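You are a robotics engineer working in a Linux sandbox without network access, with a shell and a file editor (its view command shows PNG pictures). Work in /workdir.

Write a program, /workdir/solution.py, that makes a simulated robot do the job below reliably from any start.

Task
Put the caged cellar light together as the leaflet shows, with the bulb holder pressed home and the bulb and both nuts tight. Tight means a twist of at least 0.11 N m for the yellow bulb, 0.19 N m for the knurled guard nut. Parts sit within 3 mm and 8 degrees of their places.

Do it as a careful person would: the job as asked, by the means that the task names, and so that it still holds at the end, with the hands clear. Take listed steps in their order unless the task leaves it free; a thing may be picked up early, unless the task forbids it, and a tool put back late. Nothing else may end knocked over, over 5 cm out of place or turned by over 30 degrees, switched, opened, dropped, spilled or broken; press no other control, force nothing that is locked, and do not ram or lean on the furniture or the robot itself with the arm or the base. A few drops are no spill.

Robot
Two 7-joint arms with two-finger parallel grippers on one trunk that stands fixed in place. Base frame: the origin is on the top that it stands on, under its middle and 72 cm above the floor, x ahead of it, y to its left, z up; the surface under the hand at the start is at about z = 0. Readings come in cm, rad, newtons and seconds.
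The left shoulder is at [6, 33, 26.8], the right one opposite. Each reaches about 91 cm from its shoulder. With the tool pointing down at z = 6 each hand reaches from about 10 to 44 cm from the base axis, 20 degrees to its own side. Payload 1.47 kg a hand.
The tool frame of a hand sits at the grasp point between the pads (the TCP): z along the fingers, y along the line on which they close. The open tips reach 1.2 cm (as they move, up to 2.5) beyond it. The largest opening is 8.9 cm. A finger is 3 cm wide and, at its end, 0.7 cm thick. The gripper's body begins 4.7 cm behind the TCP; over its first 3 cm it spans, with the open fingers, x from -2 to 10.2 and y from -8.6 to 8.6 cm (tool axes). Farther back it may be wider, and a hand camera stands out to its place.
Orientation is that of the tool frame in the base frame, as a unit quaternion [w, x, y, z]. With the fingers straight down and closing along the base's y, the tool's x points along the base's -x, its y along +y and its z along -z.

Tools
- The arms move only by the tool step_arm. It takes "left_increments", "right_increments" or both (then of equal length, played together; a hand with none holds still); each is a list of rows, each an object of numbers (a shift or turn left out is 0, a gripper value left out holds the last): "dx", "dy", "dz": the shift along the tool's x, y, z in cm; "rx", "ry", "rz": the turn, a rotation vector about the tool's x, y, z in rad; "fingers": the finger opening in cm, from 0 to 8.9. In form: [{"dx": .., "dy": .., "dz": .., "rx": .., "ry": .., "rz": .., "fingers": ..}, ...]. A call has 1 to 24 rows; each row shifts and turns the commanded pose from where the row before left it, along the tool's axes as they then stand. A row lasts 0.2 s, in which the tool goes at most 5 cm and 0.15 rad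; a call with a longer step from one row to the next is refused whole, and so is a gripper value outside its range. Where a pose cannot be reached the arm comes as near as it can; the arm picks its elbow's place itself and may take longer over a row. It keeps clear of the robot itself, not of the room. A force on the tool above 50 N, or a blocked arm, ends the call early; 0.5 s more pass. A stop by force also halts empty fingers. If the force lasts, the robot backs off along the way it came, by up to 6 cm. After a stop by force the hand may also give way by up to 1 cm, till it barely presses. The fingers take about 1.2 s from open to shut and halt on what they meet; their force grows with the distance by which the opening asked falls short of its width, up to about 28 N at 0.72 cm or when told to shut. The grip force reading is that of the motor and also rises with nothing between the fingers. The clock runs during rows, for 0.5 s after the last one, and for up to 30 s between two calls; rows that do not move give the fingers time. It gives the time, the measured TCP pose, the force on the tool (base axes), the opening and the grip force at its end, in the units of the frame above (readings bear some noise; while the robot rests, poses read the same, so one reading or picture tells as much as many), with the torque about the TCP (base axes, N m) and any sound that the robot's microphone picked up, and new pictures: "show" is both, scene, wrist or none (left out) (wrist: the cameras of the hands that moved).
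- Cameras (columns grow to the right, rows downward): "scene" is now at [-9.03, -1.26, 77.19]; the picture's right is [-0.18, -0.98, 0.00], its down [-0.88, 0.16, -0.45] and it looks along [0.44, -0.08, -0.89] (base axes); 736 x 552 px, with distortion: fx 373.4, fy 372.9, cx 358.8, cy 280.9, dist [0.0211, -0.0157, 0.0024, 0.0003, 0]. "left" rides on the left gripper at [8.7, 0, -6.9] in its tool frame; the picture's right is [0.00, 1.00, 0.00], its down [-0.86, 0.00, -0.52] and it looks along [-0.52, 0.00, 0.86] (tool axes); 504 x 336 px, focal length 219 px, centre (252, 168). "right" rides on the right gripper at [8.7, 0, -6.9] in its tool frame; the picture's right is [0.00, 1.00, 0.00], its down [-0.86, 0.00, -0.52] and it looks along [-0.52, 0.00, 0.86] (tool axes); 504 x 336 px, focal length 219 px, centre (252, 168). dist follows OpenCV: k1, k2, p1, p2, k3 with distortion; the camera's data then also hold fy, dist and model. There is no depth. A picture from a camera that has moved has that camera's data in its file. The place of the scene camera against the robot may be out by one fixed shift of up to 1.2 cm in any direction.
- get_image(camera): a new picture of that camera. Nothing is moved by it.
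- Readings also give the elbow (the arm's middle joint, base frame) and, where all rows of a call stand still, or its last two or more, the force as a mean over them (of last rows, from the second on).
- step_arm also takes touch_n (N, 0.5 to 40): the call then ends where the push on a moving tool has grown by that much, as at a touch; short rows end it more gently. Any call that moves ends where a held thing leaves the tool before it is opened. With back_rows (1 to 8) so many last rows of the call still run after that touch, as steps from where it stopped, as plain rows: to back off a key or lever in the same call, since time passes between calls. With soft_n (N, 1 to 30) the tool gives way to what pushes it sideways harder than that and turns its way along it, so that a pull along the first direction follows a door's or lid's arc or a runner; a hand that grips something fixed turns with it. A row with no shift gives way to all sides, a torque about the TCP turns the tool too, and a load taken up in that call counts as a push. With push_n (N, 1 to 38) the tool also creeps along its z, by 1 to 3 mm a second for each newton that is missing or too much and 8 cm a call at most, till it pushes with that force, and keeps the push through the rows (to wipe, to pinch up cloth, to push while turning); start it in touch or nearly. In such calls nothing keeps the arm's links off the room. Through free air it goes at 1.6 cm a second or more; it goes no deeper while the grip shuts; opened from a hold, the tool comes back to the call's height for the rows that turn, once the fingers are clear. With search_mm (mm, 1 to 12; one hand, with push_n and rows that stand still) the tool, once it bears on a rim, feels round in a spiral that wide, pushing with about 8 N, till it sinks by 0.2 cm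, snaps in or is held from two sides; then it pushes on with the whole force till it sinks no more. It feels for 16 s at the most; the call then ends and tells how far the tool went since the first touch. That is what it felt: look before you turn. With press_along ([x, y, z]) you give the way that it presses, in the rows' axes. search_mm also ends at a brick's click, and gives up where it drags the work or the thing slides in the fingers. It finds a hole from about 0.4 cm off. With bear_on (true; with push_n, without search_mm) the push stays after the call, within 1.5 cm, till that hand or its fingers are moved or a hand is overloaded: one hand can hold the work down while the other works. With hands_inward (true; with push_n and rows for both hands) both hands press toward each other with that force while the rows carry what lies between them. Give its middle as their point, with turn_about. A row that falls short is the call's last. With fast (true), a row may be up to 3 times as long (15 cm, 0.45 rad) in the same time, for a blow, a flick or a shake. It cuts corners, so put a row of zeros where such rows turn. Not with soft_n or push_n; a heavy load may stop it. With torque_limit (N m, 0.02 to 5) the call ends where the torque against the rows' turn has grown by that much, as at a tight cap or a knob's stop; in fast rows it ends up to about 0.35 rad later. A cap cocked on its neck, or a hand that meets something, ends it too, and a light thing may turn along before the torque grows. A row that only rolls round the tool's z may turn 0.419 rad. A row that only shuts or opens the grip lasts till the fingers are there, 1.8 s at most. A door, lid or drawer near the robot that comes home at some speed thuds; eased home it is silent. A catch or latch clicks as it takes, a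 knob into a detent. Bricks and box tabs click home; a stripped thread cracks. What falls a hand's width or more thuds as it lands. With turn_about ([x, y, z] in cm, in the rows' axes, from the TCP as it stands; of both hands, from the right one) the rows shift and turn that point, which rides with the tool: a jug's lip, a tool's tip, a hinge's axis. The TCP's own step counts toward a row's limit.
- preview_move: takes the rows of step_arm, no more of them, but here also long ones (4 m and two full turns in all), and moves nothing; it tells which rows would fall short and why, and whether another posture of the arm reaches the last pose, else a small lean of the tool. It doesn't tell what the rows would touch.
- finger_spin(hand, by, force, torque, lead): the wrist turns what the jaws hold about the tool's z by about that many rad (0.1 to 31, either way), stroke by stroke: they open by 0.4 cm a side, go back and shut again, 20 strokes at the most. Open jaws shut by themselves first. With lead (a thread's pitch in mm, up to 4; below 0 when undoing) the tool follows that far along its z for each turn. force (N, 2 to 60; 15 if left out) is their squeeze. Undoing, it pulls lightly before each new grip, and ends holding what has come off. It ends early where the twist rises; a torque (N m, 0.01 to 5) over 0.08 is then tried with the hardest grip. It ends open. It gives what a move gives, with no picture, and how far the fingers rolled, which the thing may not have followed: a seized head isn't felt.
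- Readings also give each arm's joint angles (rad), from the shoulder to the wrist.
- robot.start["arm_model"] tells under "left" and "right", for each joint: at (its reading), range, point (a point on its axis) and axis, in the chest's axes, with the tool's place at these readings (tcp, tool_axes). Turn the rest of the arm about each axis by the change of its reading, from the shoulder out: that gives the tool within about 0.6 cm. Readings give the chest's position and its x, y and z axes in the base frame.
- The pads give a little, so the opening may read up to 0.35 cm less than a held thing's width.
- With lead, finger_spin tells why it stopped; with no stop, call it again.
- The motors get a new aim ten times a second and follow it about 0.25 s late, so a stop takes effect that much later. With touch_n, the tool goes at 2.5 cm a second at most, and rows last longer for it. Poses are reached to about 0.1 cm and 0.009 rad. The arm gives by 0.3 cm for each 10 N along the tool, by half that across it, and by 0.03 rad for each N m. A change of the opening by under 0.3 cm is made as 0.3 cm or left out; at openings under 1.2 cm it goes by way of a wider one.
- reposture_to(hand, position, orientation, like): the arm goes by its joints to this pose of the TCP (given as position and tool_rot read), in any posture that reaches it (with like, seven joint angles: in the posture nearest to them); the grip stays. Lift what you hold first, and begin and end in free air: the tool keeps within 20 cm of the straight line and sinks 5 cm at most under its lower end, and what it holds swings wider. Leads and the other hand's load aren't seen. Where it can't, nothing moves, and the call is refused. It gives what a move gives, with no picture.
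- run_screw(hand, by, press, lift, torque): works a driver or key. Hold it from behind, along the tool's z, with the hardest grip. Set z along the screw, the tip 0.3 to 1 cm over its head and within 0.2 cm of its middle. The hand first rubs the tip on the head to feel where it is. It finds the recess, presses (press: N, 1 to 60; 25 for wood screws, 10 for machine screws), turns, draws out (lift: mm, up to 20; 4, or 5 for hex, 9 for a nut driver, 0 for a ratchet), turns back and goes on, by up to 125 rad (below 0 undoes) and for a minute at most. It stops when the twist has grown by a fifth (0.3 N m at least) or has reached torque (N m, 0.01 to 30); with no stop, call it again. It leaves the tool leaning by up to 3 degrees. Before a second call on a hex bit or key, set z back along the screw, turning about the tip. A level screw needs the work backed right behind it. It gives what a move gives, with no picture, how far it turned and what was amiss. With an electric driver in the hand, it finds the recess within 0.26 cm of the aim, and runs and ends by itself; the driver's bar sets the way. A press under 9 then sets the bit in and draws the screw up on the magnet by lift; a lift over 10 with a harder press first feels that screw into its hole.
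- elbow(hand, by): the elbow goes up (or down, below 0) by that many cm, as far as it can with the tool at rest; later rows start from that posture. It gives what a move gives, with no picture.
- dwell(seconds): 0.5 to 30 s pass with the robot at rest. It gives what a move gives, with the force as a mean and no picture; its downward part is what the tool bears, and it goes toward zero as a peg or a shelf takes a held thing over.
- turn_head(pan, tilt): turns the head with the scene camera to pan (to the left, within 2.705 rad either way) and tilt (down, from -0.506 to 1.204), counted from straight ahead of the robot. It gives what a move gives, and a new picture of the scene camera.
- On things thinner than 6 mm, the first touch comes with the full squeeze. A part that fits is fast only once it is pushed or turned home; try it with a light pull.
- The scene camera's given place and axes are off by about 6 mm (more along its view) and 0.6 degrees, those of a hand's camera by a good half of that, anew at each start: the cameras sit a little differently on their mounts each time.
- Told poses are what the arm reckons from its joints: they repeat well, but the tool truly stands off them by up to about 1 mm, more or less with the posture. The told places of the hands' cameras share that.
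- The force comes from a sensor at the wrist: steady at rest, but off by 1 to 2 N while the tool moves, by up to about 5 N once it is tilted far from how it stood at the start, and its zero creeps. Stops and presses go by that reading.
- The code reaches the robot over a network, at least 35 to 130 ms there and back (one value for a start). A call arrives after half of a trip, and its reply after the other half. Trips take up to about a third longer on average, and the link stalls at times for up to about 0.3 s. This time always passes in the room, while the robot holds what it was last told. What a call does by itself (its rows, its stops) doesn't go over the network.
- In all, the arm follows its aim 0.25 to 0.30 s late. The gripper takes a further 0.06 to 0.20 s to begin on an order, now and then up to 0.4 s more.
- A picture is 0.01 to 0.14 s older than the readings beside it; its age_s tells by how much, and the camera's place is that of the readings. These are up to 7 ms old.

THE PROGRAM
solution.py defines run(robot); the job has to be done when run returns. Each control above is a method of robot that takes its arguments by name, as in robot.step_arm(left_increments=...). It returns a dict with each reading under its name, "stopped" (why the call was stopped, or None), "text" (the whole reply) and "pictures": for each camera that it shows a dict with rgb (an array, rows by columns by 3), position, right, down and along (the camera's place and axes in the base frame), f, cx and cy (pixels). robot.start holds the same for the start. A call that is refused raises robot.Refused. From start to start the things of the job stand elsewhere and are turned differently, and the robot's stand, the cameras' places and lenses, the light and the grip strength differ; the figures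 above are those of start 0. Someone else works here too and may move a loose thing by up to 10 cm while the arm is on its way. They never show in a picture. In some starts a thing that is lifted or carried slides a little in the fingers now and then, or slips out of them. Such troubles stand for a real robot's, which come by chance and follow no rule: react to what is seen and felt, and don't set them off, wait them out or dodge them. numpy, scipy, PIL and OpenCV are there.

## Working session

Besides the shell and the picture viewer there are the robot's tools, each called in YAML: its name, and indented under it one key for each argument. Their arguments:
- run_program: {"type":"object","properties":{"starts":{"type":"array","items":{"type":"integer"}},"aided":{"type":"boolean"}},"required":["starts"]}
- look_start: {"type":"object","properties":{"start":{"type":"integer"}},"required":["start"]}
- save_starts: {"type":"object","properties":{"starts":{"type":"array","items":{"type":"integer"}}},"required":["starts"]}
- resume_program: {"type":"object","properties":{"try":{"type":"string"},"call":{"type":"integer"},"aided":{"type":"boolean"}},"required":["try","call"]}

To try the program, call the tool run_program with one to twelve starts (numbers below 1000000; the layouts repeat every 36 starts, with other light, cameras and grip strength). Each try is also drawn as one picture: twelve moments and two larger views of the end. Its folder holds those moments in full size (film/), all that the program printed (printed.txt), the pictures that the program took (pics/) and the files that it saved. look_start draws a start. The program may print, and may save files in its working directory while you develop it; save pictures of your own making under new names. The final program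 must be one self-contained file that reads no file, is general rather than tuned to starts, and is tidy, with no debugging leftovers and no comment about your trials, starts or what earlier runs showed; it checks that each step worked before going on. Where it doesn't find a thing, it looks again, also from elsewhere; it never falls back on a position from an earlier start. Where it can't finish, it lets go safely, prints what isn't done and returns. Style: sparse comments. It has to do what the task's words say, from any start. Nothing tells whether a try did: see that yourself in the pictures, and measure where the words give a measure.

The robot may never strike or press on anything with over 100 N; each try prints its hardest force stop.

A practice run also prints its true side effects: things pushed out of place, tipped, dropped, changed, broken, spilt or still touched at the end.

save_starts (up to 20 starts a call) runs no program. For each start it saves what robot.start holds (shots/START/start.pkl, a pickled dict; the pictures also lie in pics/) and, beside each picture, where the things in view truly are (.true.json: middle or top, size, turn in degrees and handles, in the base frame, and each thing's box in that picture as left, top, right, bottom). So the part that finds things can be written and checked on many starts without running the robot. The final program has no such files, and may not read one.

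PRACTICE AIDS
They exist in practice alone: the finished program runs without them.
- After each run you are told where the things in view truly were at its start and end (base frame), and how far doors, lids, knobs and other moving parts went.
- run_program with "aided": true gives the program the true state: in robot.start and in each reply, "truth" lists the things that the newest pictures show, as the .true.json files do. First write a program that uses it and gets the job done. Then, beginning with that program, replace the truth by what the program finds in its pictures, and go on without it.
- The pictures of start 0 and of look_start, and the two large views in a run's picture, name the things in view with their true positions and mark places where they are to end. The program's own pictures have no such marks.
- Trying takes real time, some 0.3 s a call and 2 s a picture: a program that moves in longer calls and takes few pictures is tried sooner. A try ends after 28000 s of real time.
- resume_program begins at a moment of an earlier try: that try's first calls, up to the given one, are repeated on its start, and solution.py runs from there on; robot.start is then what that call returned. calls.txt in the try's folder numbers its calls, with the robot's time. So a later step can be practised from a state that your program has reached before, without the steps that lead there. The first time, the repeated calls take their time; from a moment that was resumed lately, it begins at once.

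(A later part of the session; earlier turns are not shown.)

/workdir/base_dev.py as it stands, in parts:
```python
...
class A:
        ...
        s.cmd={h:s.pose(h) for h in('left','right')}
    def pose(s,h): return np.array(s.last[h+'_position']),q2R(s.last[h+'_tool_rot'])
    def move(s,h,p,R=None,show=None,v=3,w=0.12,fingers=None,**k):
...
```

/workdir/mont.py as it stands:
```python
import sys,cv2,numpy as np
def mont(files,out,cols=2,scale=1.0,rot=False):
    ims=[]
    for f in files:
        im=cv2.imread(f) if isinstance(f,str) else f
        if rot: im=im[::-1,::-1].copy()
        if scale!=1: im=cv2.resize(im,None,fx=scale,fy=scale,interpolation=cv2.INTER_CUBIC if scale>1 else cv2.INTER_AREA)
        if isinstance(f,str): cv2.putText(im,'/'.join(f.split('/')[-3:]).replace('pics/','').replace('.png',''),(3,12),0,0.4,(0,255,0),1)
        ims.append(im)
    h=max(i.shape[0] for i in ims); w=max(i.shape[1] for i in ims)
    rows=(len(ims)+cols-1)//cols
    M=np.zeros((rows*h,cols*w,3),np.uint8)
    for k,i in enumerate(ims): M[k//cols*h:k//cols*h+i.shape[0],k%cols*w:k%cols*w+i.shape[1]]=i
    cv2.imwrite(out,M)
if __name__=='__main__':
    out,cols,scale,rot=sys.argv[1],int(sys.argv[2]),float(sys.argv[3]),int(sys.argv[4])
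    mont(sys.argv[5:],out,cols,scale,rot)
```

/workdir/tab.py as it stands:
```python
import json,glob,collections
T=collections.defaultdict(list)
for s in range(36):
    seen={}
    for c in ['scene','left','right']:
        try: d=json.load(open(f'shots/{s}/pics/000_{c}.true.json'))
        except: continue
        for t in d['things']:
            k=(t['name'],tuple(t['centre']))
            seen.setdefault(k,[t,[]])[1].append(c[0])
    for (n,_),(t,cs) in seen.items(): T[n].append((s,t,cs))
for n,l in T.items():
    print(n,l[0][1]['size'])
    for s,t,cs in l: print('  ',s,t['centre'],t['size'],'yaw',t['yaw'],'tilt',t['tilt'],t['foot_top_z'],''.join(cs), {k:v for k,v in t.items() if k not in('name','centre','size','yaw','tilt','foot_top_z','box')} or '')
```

View /tmp/m.png

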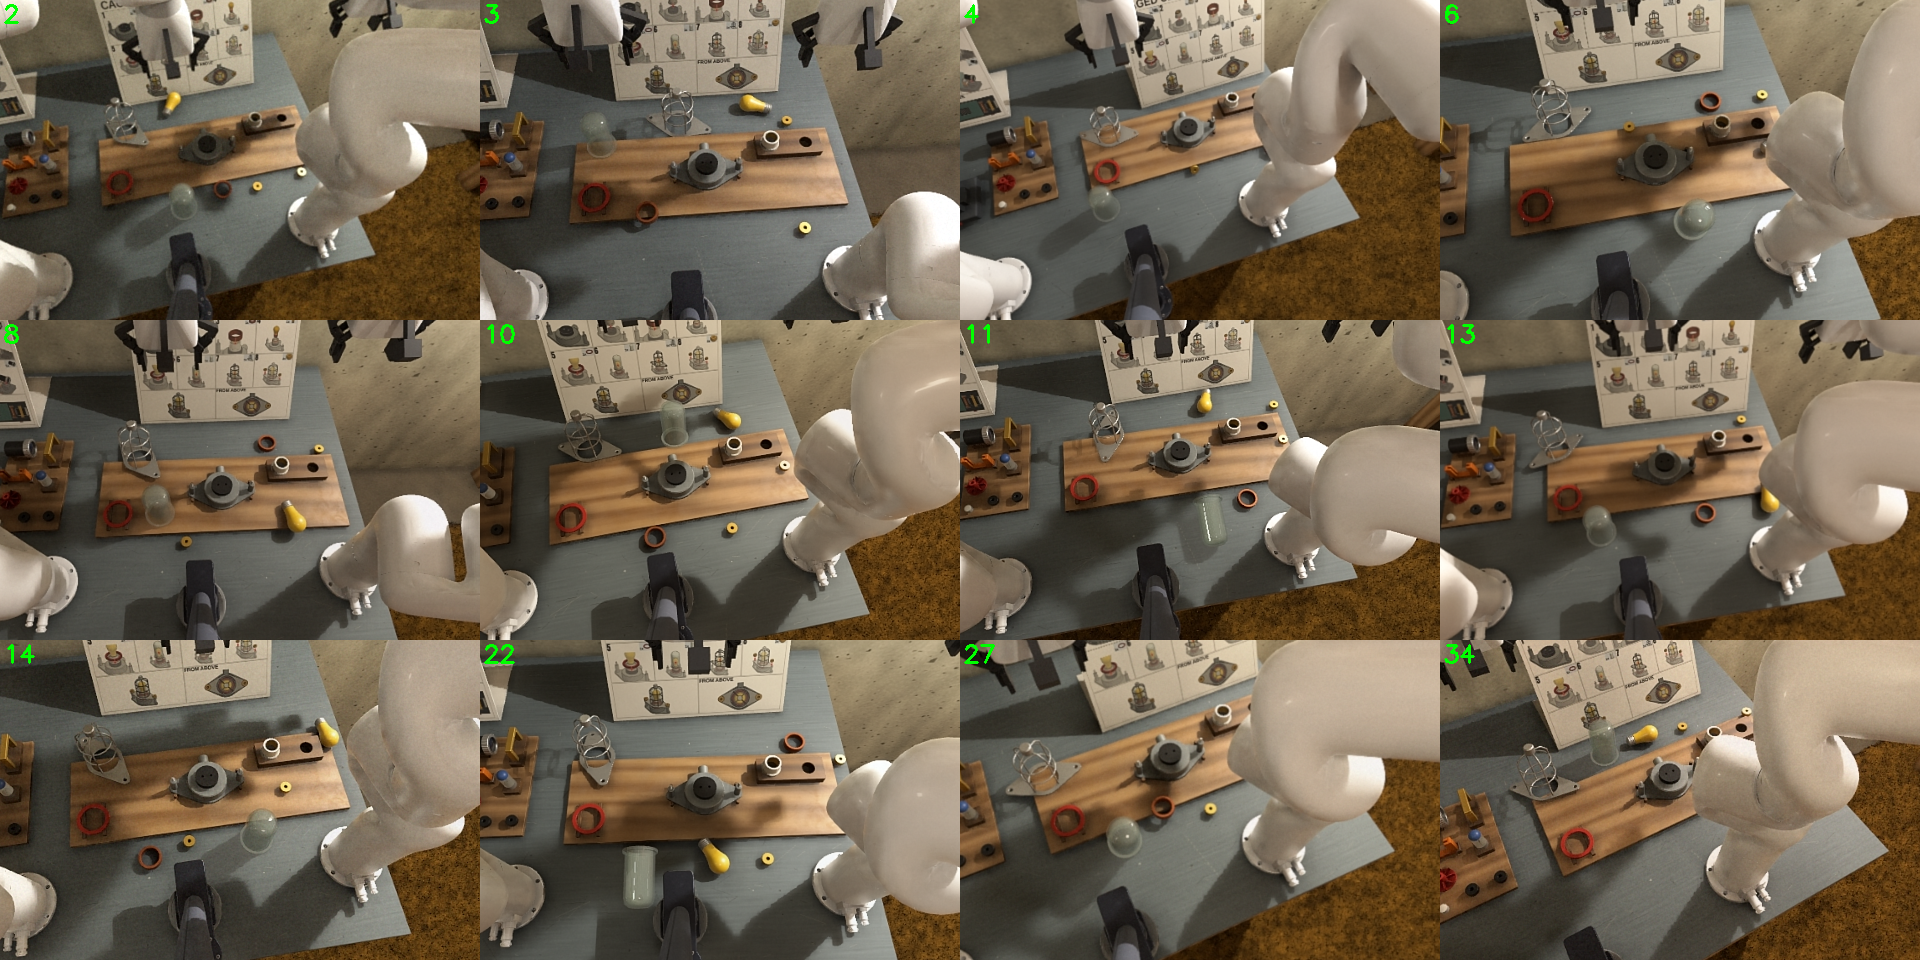

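```bash
cd /workdir; python3 mont.py /tmp/m1.png 2 1.5 1 runs/005_start0/pics/00{2,3,6,7}_left.png; python3 mont.py /tmp/m2.png 3 1.2 1 runs/005_start0/pics/0{13,14,18,19,21,22,25,26,29}_left.png
```

```text
(no output)
```

View /tmp/m1.png

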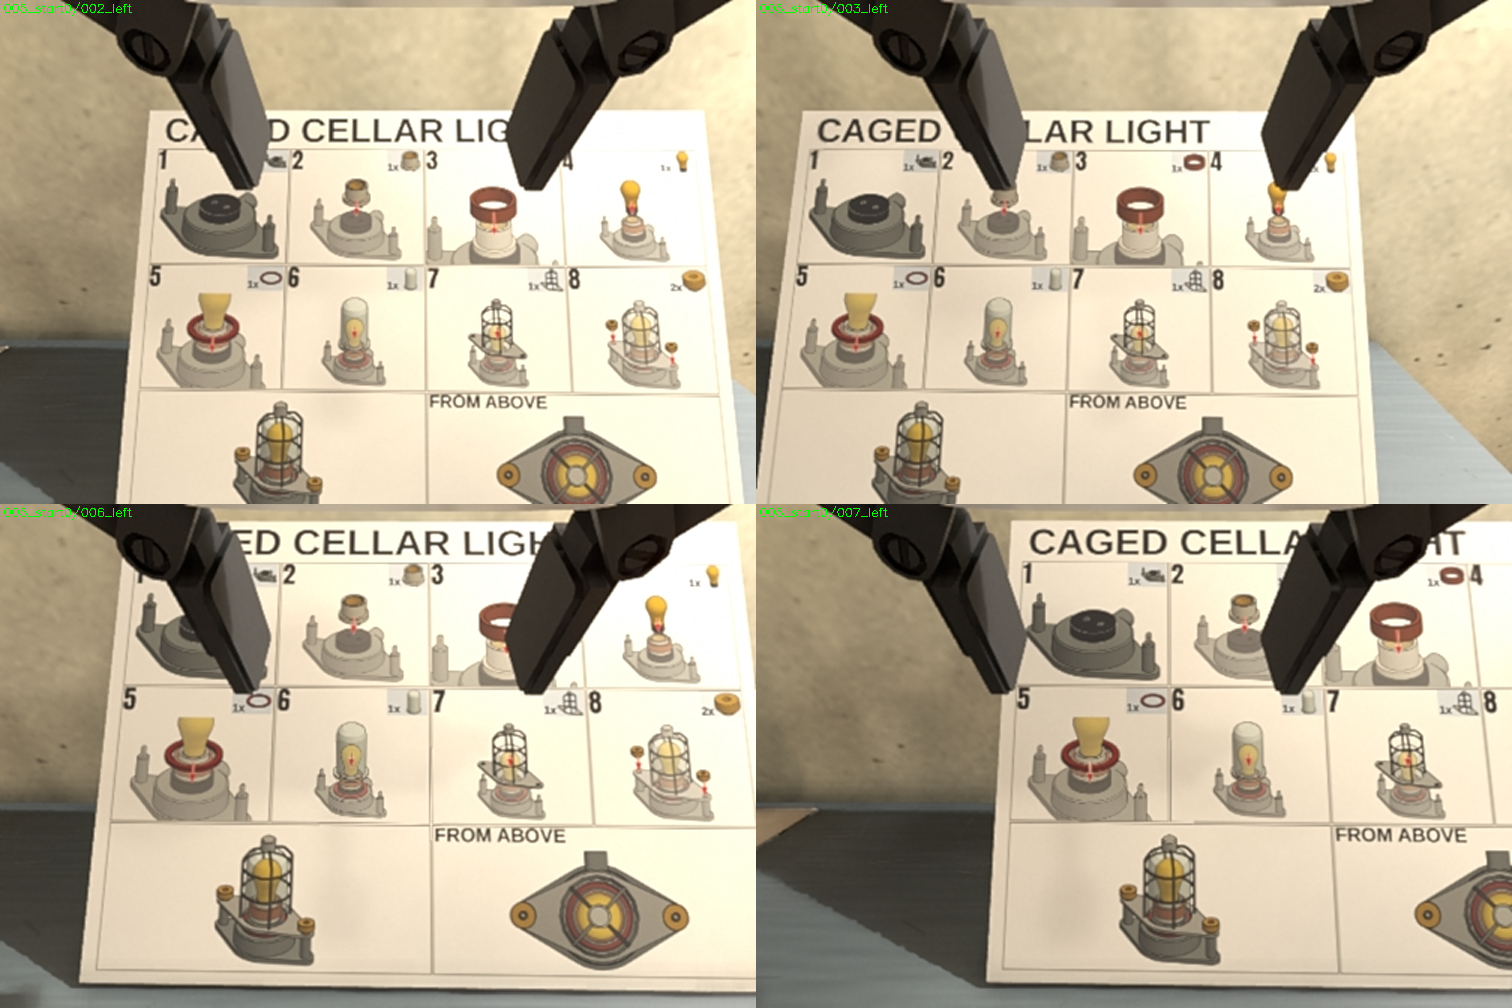

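View /tmp/m2.png

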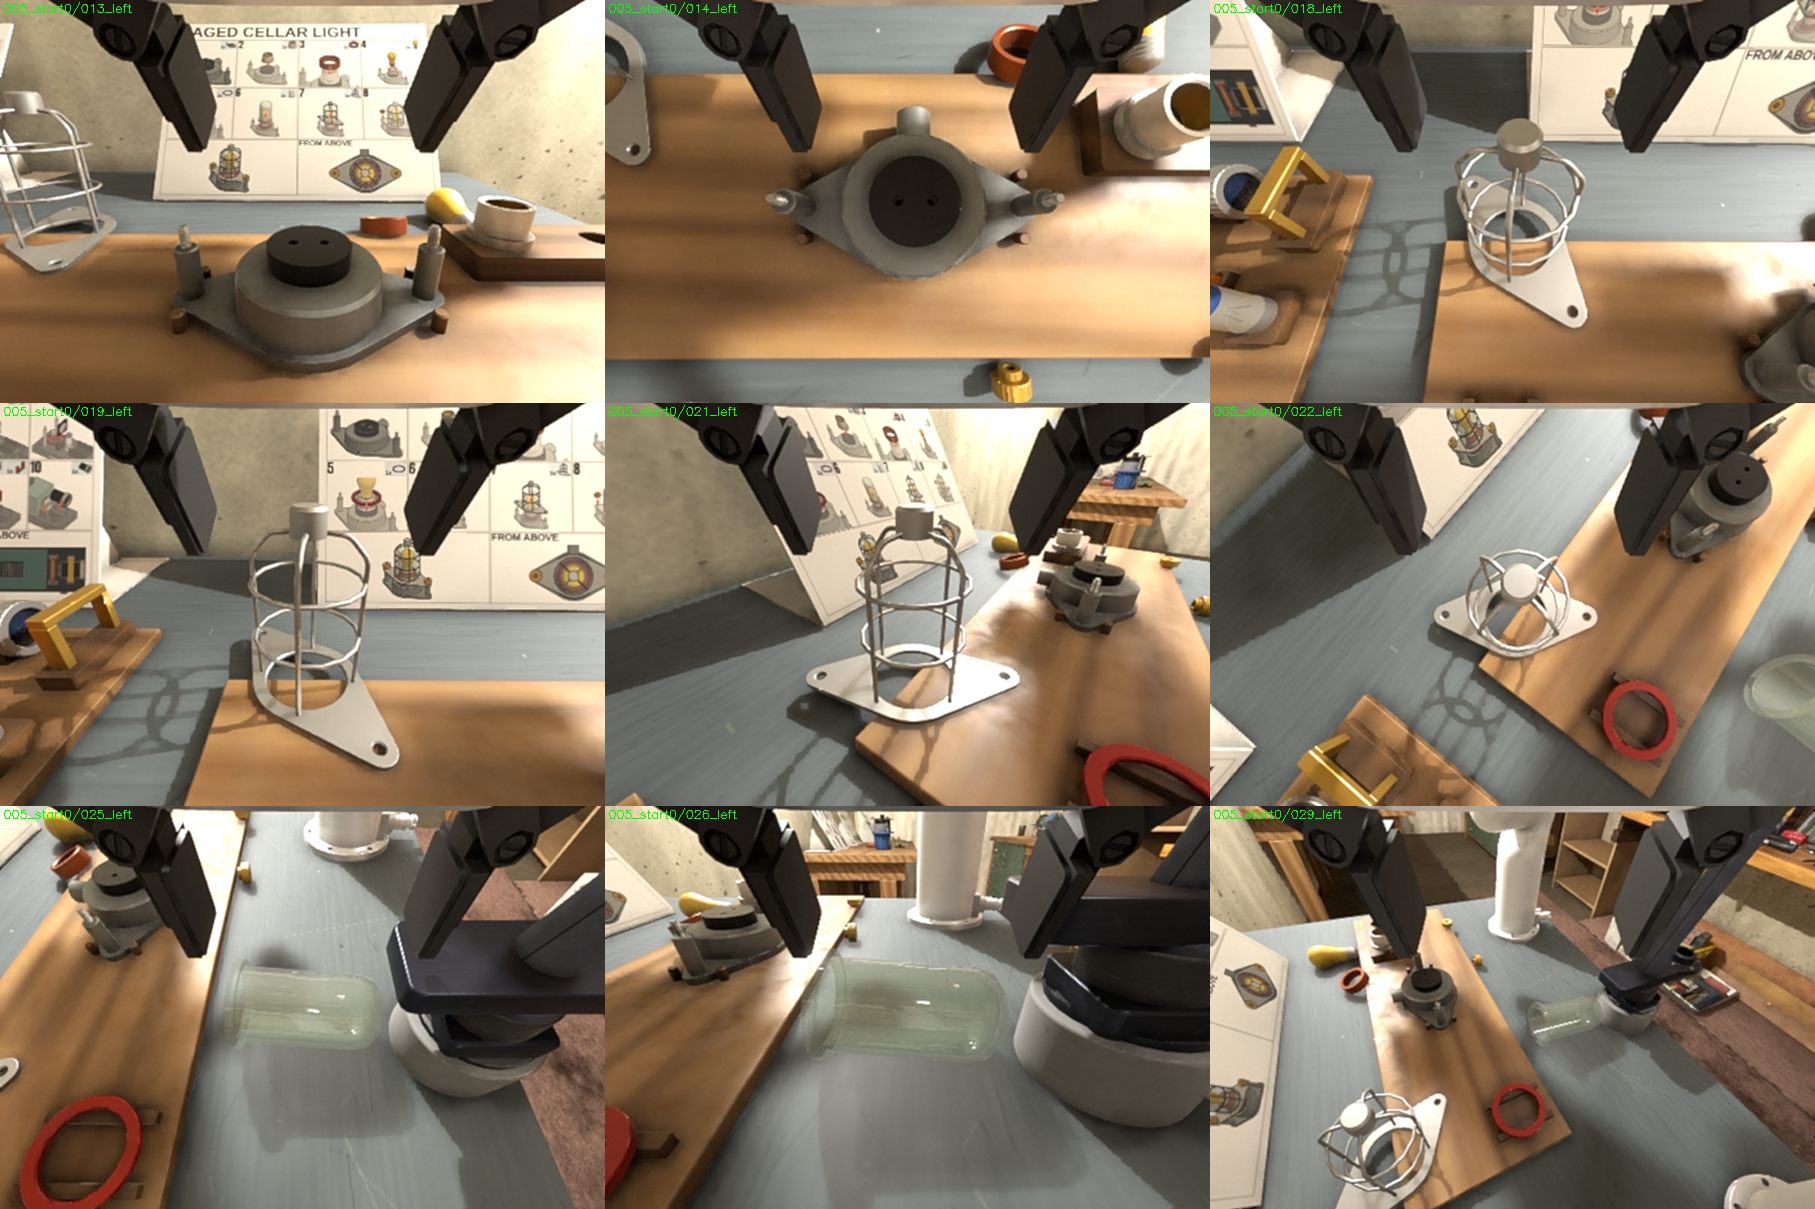

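```bash
cd /workdir; python3 mont.py /tmp/m1.png 3 1.2 1 runs/005_start0/pics/0{33,34,35,37,38,41}_right.png
```

```text
(no output)
```

View /tmp/m1.png

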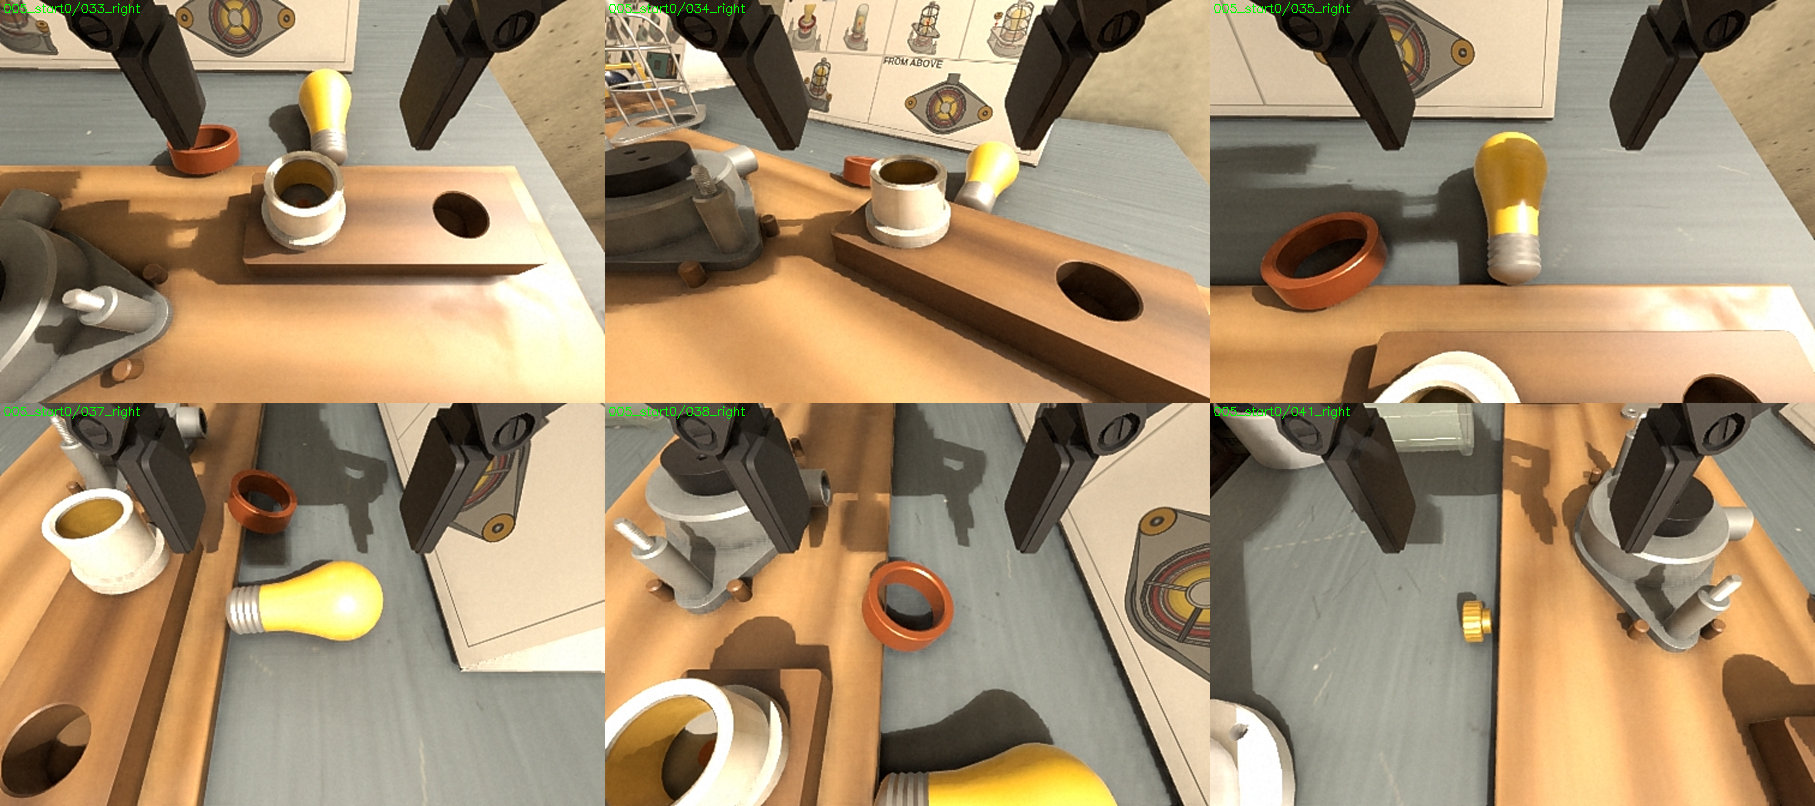

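```bash
mkdir -p /workdir/src /workdir/dev; cd /workdir
cat > src/a_geometry.py <<'E'
"""Assembles the caged cellar light: holder, collar, bulb, gasket, globe, guard and two nuts.

Lengths are in cm. Poses are 4x4 matrices in the base frame. Every part has its z along its
axis, pointing up as it stands in the finished light, and its origin in its lowest face.
"""
import itertools

import cv2
import numpy as np
from scipy.spatial.transform import Rotation

X, Y, Z = np.eye(3)


def unit(v):
    v = np.asarray(v, float)
    return v / np.maximum(np.linalg.norm(v, axis=-1, keepdims=True), 1e-9)


def norm(v):
    return float(np.linalg.norm(v))


def rotvec(v):
    return cv2.Rodrigues(np.asarray(v, float))[0]


def turn(axis, degrees):
    return rotvec(unit(axis) * np.radians(degrees))


def turn_between(A, B):
    """Rotation vector, in base axes, that takes the attitude of A to that of B."""
    return Rotation.from_matrix(B[:3, :3] @ A[:3, :3].T).as_rotvec()


def angle(a, b):
    return float(np.degrees(np.arccos(np.clip(unit(a) @ unit(b), -1, 1))))


def swing(a, b):
    """Shortest rotation that takes direction a to direction b."""
    axis = np.cross(a, b)
    if norm(axis) < 1e-8:
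        axis = np.cross(a, X if abs(unit(a)[0]) < 0.9 else Y)
    return turn(axis, angle(a, b))


def pose(p=(0, 0, 0), R=None):
    T = np.eye(4)
    T[:3, 3] = p
    if R is not None:
        T[:3, :3] = R
    return T


def inverse(T):
    return pose(-T[:3, :3].T @ T[:3, 3], T[:3, :3].T)


def apply(T, points):
    return np.asarray(points, float) @ T[:3, :3].T + T[:3, 3]


def local(T, points):
    return (np.asarray(points, float) - T[:3, 3]) @ T[:3, :3]


def shifted(T, by):
    return pose(T[:3, 3] + by, T[:3, :3])


def nudged(T, step):
    """T after a small shift and turn in its own axes."""
    return T @ pose(step[:3], rotvec(step[3:]))


def between(A, B, s):
    return pose(A[:3, 3] + s * (B[:3, 3] - A[:3, 3]), rotvec(s * turn_between(A, B)) @ A[:3, :3])


def circle(radius, z, at=(0, 0), count=None, span=(0, 360)):
    """Points and tangents of a level circle or arc."""
    count = count or int(np.clip(radius * 14 * (span[1] - span[0]) / 360, 8, 56))
    a = np.radians(span[0] + (np.arange(count) + 0.5) / count * (span[1] - span[0]))
    return (np.c_[at[0] + radius * np.cos(a), at[1] + radius * np.sin(a), np.full(count, float(z))],
            np.c_[-np.sin(a), np.cos(a), np.zeros(count)])


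def line(a, b, count):
    a, b = np.array(a, float), np.array(b, float)
    s = (np.arange(count)[:, None] + 0.5) / count
    return a + s * (b - a), np.tile(unit(b - a), (count, 1))


def joined(curves):
    return tuple(np.concatenate(c) for c in zip(*curves))


class Box:
    def __init__(self, low, high, frame=None):
        self.middle, self.half = np.add(low, high) / 2, np.abs(np.subtract(high, low)) / 2
        self.frame = frame

    def distance(self, points):
        q = np.abs((points if self.frame is None else local(self.frame, points)) - self.middle) - self.half
        return np.linalg.norm(np.maximum(q, 0), axis=-1) + np.minimum(q.max(-1), 0)


class Outline:
    """Signed distance to a plane polygon, kept as a table."""
    CELL = 0.04

    def __init__(self, polygon):
        self.low = polygon.min(0) - 2
        size = ((polygon.max(0) + 2 - self.low) / self.CELL).astype(int) + 1
        mask = np.zeros(size[::-1], np.uint8)
        cv2.fillPoly(mask, [np.round((polygon - self.low) / self.CELL * 16).astype(np.int32)], 1, shift=4)
        outside, inside = (cv2.distanceTransform(m, cv2.DIST_L2, cv2.DIST_MASK_PRECISE) for m in (1 - mask, mask))
        self.table = (outside - np.maximum(inside - 1, 0)) * self.CELL

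    def distance(self, u, v):
        u, v = (u - self.low[0]) / self.CELL, (v - self.low[1]) / self.CELL
        i, j = np.clip(u, 0, self.table.shape[1] - 1), np.clip(v, 0, self.table.shape[0] - 1)
        return self.table[(j + 0.5).astype(int), (i + 0.5).astype(int)] + np.hypot(u - i, v - j) * self.CELL


class Plate:
    def __init__(self, polygon, low, high):
        self.outline, self.middle, self.half = Outline(polygon), (low + high) / 2, (high - low) / 2

    def distance(self, points):
        across = self.outline.distance(points[..., 0], points[..., 1])
        along = np.abs(points[..., 2] - self.middle) - self.half
        return np.hypot(np.maximum(across, 0), np.maximum(along, 0)) + np.minimum(np.maximum(across, along), 0)


class Turned:
    """A body of revolution. Its (radius, z) profile runs outward below and inward on top."""

    def __init__(self, profile, at=(0, 0), spacing=0.45):
        self.profile, self.at = np.array(profile, float), np.array([*at, 0.0])
        p = self.profile
        solid = p[0, 0] == 0
        self.outline = Outline(np.r_[p, p[::-1] * (-1, 1)] if solid else p)
        ends = p[1:] if solid else np.roll(p, -1, 0)
        sides = ends - p[:len(ends)]
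        flanks = []
        for start, side in zip(p, sides):
            if side[1] > 1e-6:
                count = max(1, round(norm(side) / spacing))
                flanks += [(*(start + side * (k + 0.5) / count), *unit(side)) for k in range(count)]
        self.flanks = np.array(flanks)
        self.rims = [circle(*p[k], at) for k in range(len(sides))
                     if p[k, 0] > 0 and angle(sides[k - 1], sides[k]) > 35]

    def distance(self, points):
        q = points - self.at
        return self.outline.distance(np.hypot(q[..., 0], q[..., 1]), q[..., 2])

    def limbs(self, eye):
        """Where the flanks turn away from the eye: points, tangents and whether each exists."""
        e = eye - self.at
        r, z, dr, dz = np.tile(self.flanks, (2, 1)).T
        cosine = (r + dr / dz * (e[2] - z)) / max(np.hypot(e[0], e[1]), 1e-6)
        a = np.arctan2(e[1], e[0]) + np.repeat([1, -1], len(self.flanks)) * np.arccos(np.clip(cosine, -1, 1))
        c, s = np.cos(a), np.sin(a)
        points = np.c_[r * c, r * s, z]
        return points + self.at, unit(np.cross(np.c_[dz * c, dz * s, -dr], points - e)), np.abs(cosine) < 1


class Shape:
    """Solid bodies, and the edges by which they are recognised."""

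    def __init__(self, bodies, curves=(), unseen=(), clear=False):
        self.bodies, self.clear = [*bodies, *unseen], clear
        self.turned = [b for b in bodies if isinstance(b, Turned)]
        curves = [*curves, *(rim for b in self.turned for rim in b.rims)]
        self.curves = joined(curves) if curves else (np.zeros((0, 3)), np.zeros((0, 3)))

    def distance(self, points):
        return np.minimum.reduce([b.distance(points) for b in self.bodies])

    def edges(self, eye):
        return joined([(*self.curves, np.ones(len(self.curves[0]), bool)), *(b.limbs(eye) for b in self.turned)])
E
cat > dev/fitlib.py <<'E'
import sys,json,glob,os
sys.path.insert(0,'/workdir/src'); sys.path.insert(0,'/workdir')
from a_geometry import *
import mont
class V:
    def __init__(s,f):
        j=json.load(open(f[:-4]+'.json')); s.name=f
        s.bgr=cv2.imread(f); s.img=cv2.GaussianBlur(s.bgr.astype(np.float32),(0,0),0.6)
        R=np.array([j['right'],j['down'],j['along']]).T; u,_,vt=np.linalg.svd(R)
        s.told=pose(j['position'],u@vt); s.f=j['f']; s.c=np.array([j['cx'],j['cy']])-0.5
        s.key=f.split('_start')[-1].split('/')[0]+f.split('_')[-1][0]
        s.T=s.told
    def proj(s,P):
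        q=local(s.T,P); return q[...,:2]/np.maximum(q[...,2:],0.1)*s.f+s.c
    def ray(s,u,v): return s.T[:3,:3]@np.array([(u-s.c[0])/s.f,(v-s.c[1])/s.f,1])
    def onz(s,u,v,z):
        d=s.ray(u,v); return s.T[:3,3]+d*(z-s.T[2,3])/d[2]
STEPS=np.r_[np.arange(0.15,2,0.15),np.arange(2,12,0.35)]
FM=np.zeros((336,504),np.uint8)
for sg in(1,-1): cv2.fillPoly(FM,[np.array([(252+sg*x,y) for x,y in[(70,200),(110,200),(160,285),(252,300),(252,336),(110,336),(70,260)]],np.int32)],1)
def visible(shape,T,v,others=(),fm=True):
    eye=local(T,v.T[:3,3]); P,t,ok=shape.edges(eye)
    if not shape.clear:
        ok=ok&(shape.distance(P[:,None]+unit(eye-P)[:,None]*STEPS[:,None]).min(1)>-0.045)
    W=apply(T,P); d=unit(v.T[:3,3]-W)
    for s2,T2 in others: ok&=s2.distance(local(T2,W[:,None]+d[:,None]*STEPS[:,None])).min(1)>-0.045
    uv=v.proj(W); tt=v.proj(apply(T,P+0.01*t))-uv; n=unit(tt)[:,::-1]*(1,-1)
    ok&=(uv[:,0]>4)&(uv[:,0]<499)&(uv[:,1]>4)&(uv[:,1]<328)&(local(v.T,W)[:,2]>1)
    if fm:
        ii=np.clip(uv,0,(503,335)).astype(int); ok&=FM[ii[:,1],ii[:,0]]==0
    return uv,n,ok
def measure(v,uv,n,reach):
    s=np.arange(-reach-1,reach+1.01,0.5); t=n[:,::-1]*(1,-1); prof=0
    for k in(-1,0,1):
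        g=(uv[:,None]+s[None,:,None]*n[:,None]+k*t[:,None]).astype(np.float32)
        prof=prof+cv2.remap(v.img,g[...,0],g[...,1],cv2.INTER_LINEAR,borderMode=cv2.BORDER_REPLICATE)/3
    G=np.linalg.norm(prof[:,2:]-prof[:,:-2],axis=2); s=s[1:-1]
    pk=(G[:,1:-1]>=G[:,:-2])&(G[:,1:-1]>G[:,2:])&(G[:,1:-1]>4)
    sc=pk*G[:,1:-1]/(G[:,1:-1]+15)*np.exp(-0.5*(s[1:-1]/(0.6*reach))**2)
    k=sc.argmax(1)+1; i=np.arange(len(k)); a,b,c=G[i,k-1],G[i,k],G[i,k+1]
    off=s[k]+0.25*(a-c)/np.minimum(a-2*b+c,-1e-6)
    return np.where(sc.max(1)>0,off,0),(sc.max(1)>0)*b/(b+15)
def fit(build,params,free,views,reaches=(6,5,4,3,2,2,2),cams=None,freecam=False,sig=None,fm=True):
    """build(params)->list of (shape,T,used)"""
    cams=cams if cams is not None else {}
    keys=sorted({v.key for v in views})
    for k in keys: cams.setdefault(k,np.zeros(6))
    def setc():
        for v in views: v.T=nudged(v.told,cams[v.key])
    for reach in reaches:
        setc(); objs=build(params); M=[]
        for oi,(sh,T,used) in enumerate(objs):
            if not used: continue
            for v in views:
                uv,n,ok=visible(sh,T,v,[(o[0],o[1]) for j,o in enumerate(objs) if j!=oi and not o[0].clear],fm)
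                if ok.sum()<3: continue
                off,w=measure(v,uv[ok],n[ok],reach)
                M.append((oi,v,ok,n[ok],uv[ok]+off[:,None]*n[ok],w))
        def res(objs):
            out=[]
            for oi,v,ok,n,tg,w in M:
                sh,T,_=objs[oi]; P=sh.edges(local(T,v.T[:3,3]))[0]
                if len(P)!=len(ok): return None
                out.append(((v.proj(apply(T,P[ok]))-tg)*n).sum(1))
            return np.concatenate(out)
        r=res(objs); w=np.concatenate([m[5] for m in M]); J=[]; pri=[]; cur=[]
        for k in free:
            for h in(1e-3,-1e-3):
                r2=res(build({**params,k:params[k]+h}))
                if r2 is not None: break
            J.append((r2-r)/h); pri.append(1/(sig or {}).get(k,0.5)); cur.append(0)
        if freecam:
            for k in keys:
                for i in range(6):
                    h=1e-3 if i<3 else 1e-4
                    cams[k][i]+=h; setc(); J.append((res(objs)-r)/h); cams[k][i]-=h
                    pri.append(1/0.1 if i<3 else 1/0.002); cur.append(cams[k][i])
            setc()
        J=np.array(J).T; pri=np.array(pri); d=np.zeros(J.shape[1])
        for it in range(5):
            ww=w/(1+((r+J@d)/(0.25*reach))**2)
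            d=-np.linalg.solve(J.T@(J*ww[:,None])+np.diag(pri**2),J.T@(ww*r)+pri**2*np.array(cur))
        for i,k in enumerate(free): params[k]+=d[i]
        if freecam:
            for j,k in enumerate(keys): cams[k]+=d[len(free)+6*j:len(free)+6*j+6]
    setc(); e=r+J@d
    print('n',len(r),'median',np.round(np.median(np.abs(e[w>0])),3),'found',np.round((w>0).mean(),2),{k:round(float(params[k]),3) for k in free})
    if freecam: print({k:np.round(np.r_[c[:3],np.degrees(c[3:])],3).tolist() for k,c in cams.items()})
    return params,cams
def overlay(objs,views,out,cols=3,size=560,focus=None,rad=None,fm=True):
    ims=[]
    for v in views:
        pts=[]
        for oi,(sh,T,used) in enumerate(objs):
            if used:
                uv,n,ok=visible(sh,T,v,[(o[0],o[1]) for j,o in enumerate(objs) if j!=oi and not o[0].clear],fm); pts.append(uv[ok])
        pts=np.concatenate(pts)
        if focus is not None:
            c=v.proj(np.array(focus,float)); h=rad*v.f/local(v.T,focus)[2]
        elif len(pts): c=(pts.min(0)+pts.max(0))/2; h=(pts.max(0)-pts.min(0)).max()/2+10
        else: continue
        k=size/2/h; A=np.array([[-k,0,size/2+k*c[0]],[0,-k,size/2+k*c[1]]])
        im=cv2.warpAffine(v.bgr,A,(size,size),flags=cv2.INTER_CUBIC)
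        for p in pts@A[:,:2].T+A[:,2]: cv2.circle(im,tuple((p*4).astype(int)),5,(0,255,0),-1,cv2.LINE_AA,2)
        ims.append(im)
    mont.mont(ims,out,cols)
E
cat > dev/fit_base.py <<'E'
from fitlib import *
import pickle
def diamond(big,small,reach,z):
    a=np.degrees(np.arcsin((big-small)/reach)); cs=[]
    for sg in(1,-1):
        cs.append(circle(small,z,(0,sg*reach),6,(a,180-a) if sg>0 else (180+a,360-a)))
        cs.append(circle(big,z,(0,0),8,(-a,a) if sg>0 else (180-a,180+a)))
        for sx in(1,-1):
            d=np.array([sx*np.cos(np.radians(a)),sg*np.sin(np.radians(a)),0])
            cs.append(line(big*d+(0,0,z),small*d+(0,sg*reach,z),10))
    return cs
def hull(cs): return cv2.convexHull(joined(cs)[0][:,:2].astype(np.float32))[:,0].astype(float)
def build(p):
    body=Turned([(0,1.4),(p['R'],1.4),(p['R'],p['zc']),(p['Rt'],p['zt']),(p['Rs'],p['zt']),(p['Rs'],p['zs']),(0,p['zs'])])
    posts=[Turned([(0,1.4),(p['rp'],1.4),(p['rp'],p['zp']),(p['rs'],p['zp']),(p['rs'],p['zst']-0.3),(p['rs']-0.15,p['zst']),(0,p['zst'])],(0,s*p['ys'])) for s in(1,-1)]
    dm=diamond(p['Rb'],p['rb'],p['ys'],p['zb'])
    cs=[circle(p['rh'],p['zs'],(0,s*p['yh']),8) for s in(1,-1)]+dm
    base=Shape([body,*posts,Plate(hull(dm),1.2,p['zb'])],cs)
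    L,W,h=p['L'],p['W'],1.2
    cs=[line((-W,-L,h),(-W,L,h),60),line((W,-L,h),(W,L,h),60),line((-W,-L,h),(W,-L,h),20),line((-W,L,h),(W,L,h),20)]
    x0,x1,y0,y1,z=p['x0'],p['x1'],p['y0'],p['y1'],3.2
    cs+=[line((x0,y0,z),(x0,y1,z),16),line((x1,y0,z),(x1,y1,z),16),line((x0,y0,z),(x1,y0,z),6),line((x0,y1,z),(x1,y1,z),6),circle(p['rk'],z,(p['xk'],p['yk']))]
    board=Shape([Box((-W,-L,0),(W,L,h)),Box((x0,y0,0),(x1,y1,z))],cs)
    holder=Shape([Turned([(0,0),(p['hf'],0),(p['hf'],p['hfz']),(p['hb'],p['hfz']),(p['hb'],p['hz']),(p['hi'],p['hz']),(p['hi'],p['hd']),(0,p['hd'])])])
    gask=Shape([Turned([(p['gi'],0),(p['go'],0),(p['go'],0.5),(p['gi'],0.5)])])
    T=pose((p['x'],p['y'],0))
    return [(base,T,1),(board,T,1),(holder,T@pose((5,-15,3.2)),1),(gask,T@pose((-5,p['gy'],2.0)),1)]
if __name__=='__main__':
    F=[f'/workdir/runs/004_start0/pics/{n:03d}_left.png' for n in(10,11,12,13,16,18,19)]+[f'/workdir/runs/005_start0/pics/{n:03d}_left.png' for n in(10,11,13,14,15,21,22,25,29)]+[f'/workdir/runs/005_start0/pics/{n:03d}_right.png' for n in(33,34,35,37,38,41)]
    views=[V(f) for f in F]
    p=dict(x=31.2,y=-16,R=4.3,zc=4.0,Rt=3.9,zt=4.3,Rs=2.3,zs=5.7,rp=0.7,zp=5.2,rs=0.33,zst=6.6,ys=7.2,Rb=4.8,rb=1.2,zb=1.7,rh=0.25,yh=0.9,L=30,W=10,x0=2,x1=8,y0=-27,y1=-12,rk=1.35,xk=5,yk=-23,hf=2.15,hfz=0.6,hb=1.8,hz=3.0,hi=1.35,hd=1.0,gi=2.7,go=3.4,gy=24.8)
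    p,cams=fit(build,p,[],views,(10,8,6,5),freecam=True)
    p,cams=fit(build,p,[k for k in p if k not in('x','y')],views,(6,5,4,3,3,2,2),cams,True)
    pickle.dump((p,cams),open('/tmp/base.pkl','wb'))
    overlay(build(p),[views[i] for i in(1,9,10,20)],'/tmp/m1.png',2,760,(31.2,-16,4),9)
E
cd dev; time python3 fit_base.py
```

```text
n 8365 median 0.841 found 0.98 {}
{'0l': [0.396, 0.057, -0.542, 0.082, 0.019, -0.07], '0r': [0.026, -0.059, -0.085, -0.291, -0.205, 0.114]}
n 8439 median 0.415 found 0.96 {'R': 4.292, 'zc': 4.008, 'Rt': 4.098, 'zt': 4.246, 'Rs': 2.461, 'zs': 5.524, 'rp': 0.699, 'zp': 5.153, 'rs': 0.315, 'zst': 6.617, 'ys': 7.198, 'Rb': 4.79, 'rb': 1.211, 'zb': 1.887, 'rh': 0.242, 'yh': 0.896, 'L': 29.908, 'W': 9.912, 'x0': 2.176, 'x1': 7.756, 'y0': -27.097, 'y1': -11.993, 'rk': 1.404, 'xk': 4.955, 'yk': -23.543, 'hf': 2.142, 'hfz': 0.83, 'hb': 1.774, 'hz': 2.985, 'hi': 1.353, 'hd': 0.872, 'gi': 2.58, 'go': 3.393, 'gy': 24.742}
{'0l': [0.38, 0.059, -0.498, 0.091, 0.017, -0.076], '0r': [0.038, -0.052, -0.087, -0.167, -0.274, 0.095]}
real	0m18.661s
user	0m19.424s
sys	0m1.475s
```

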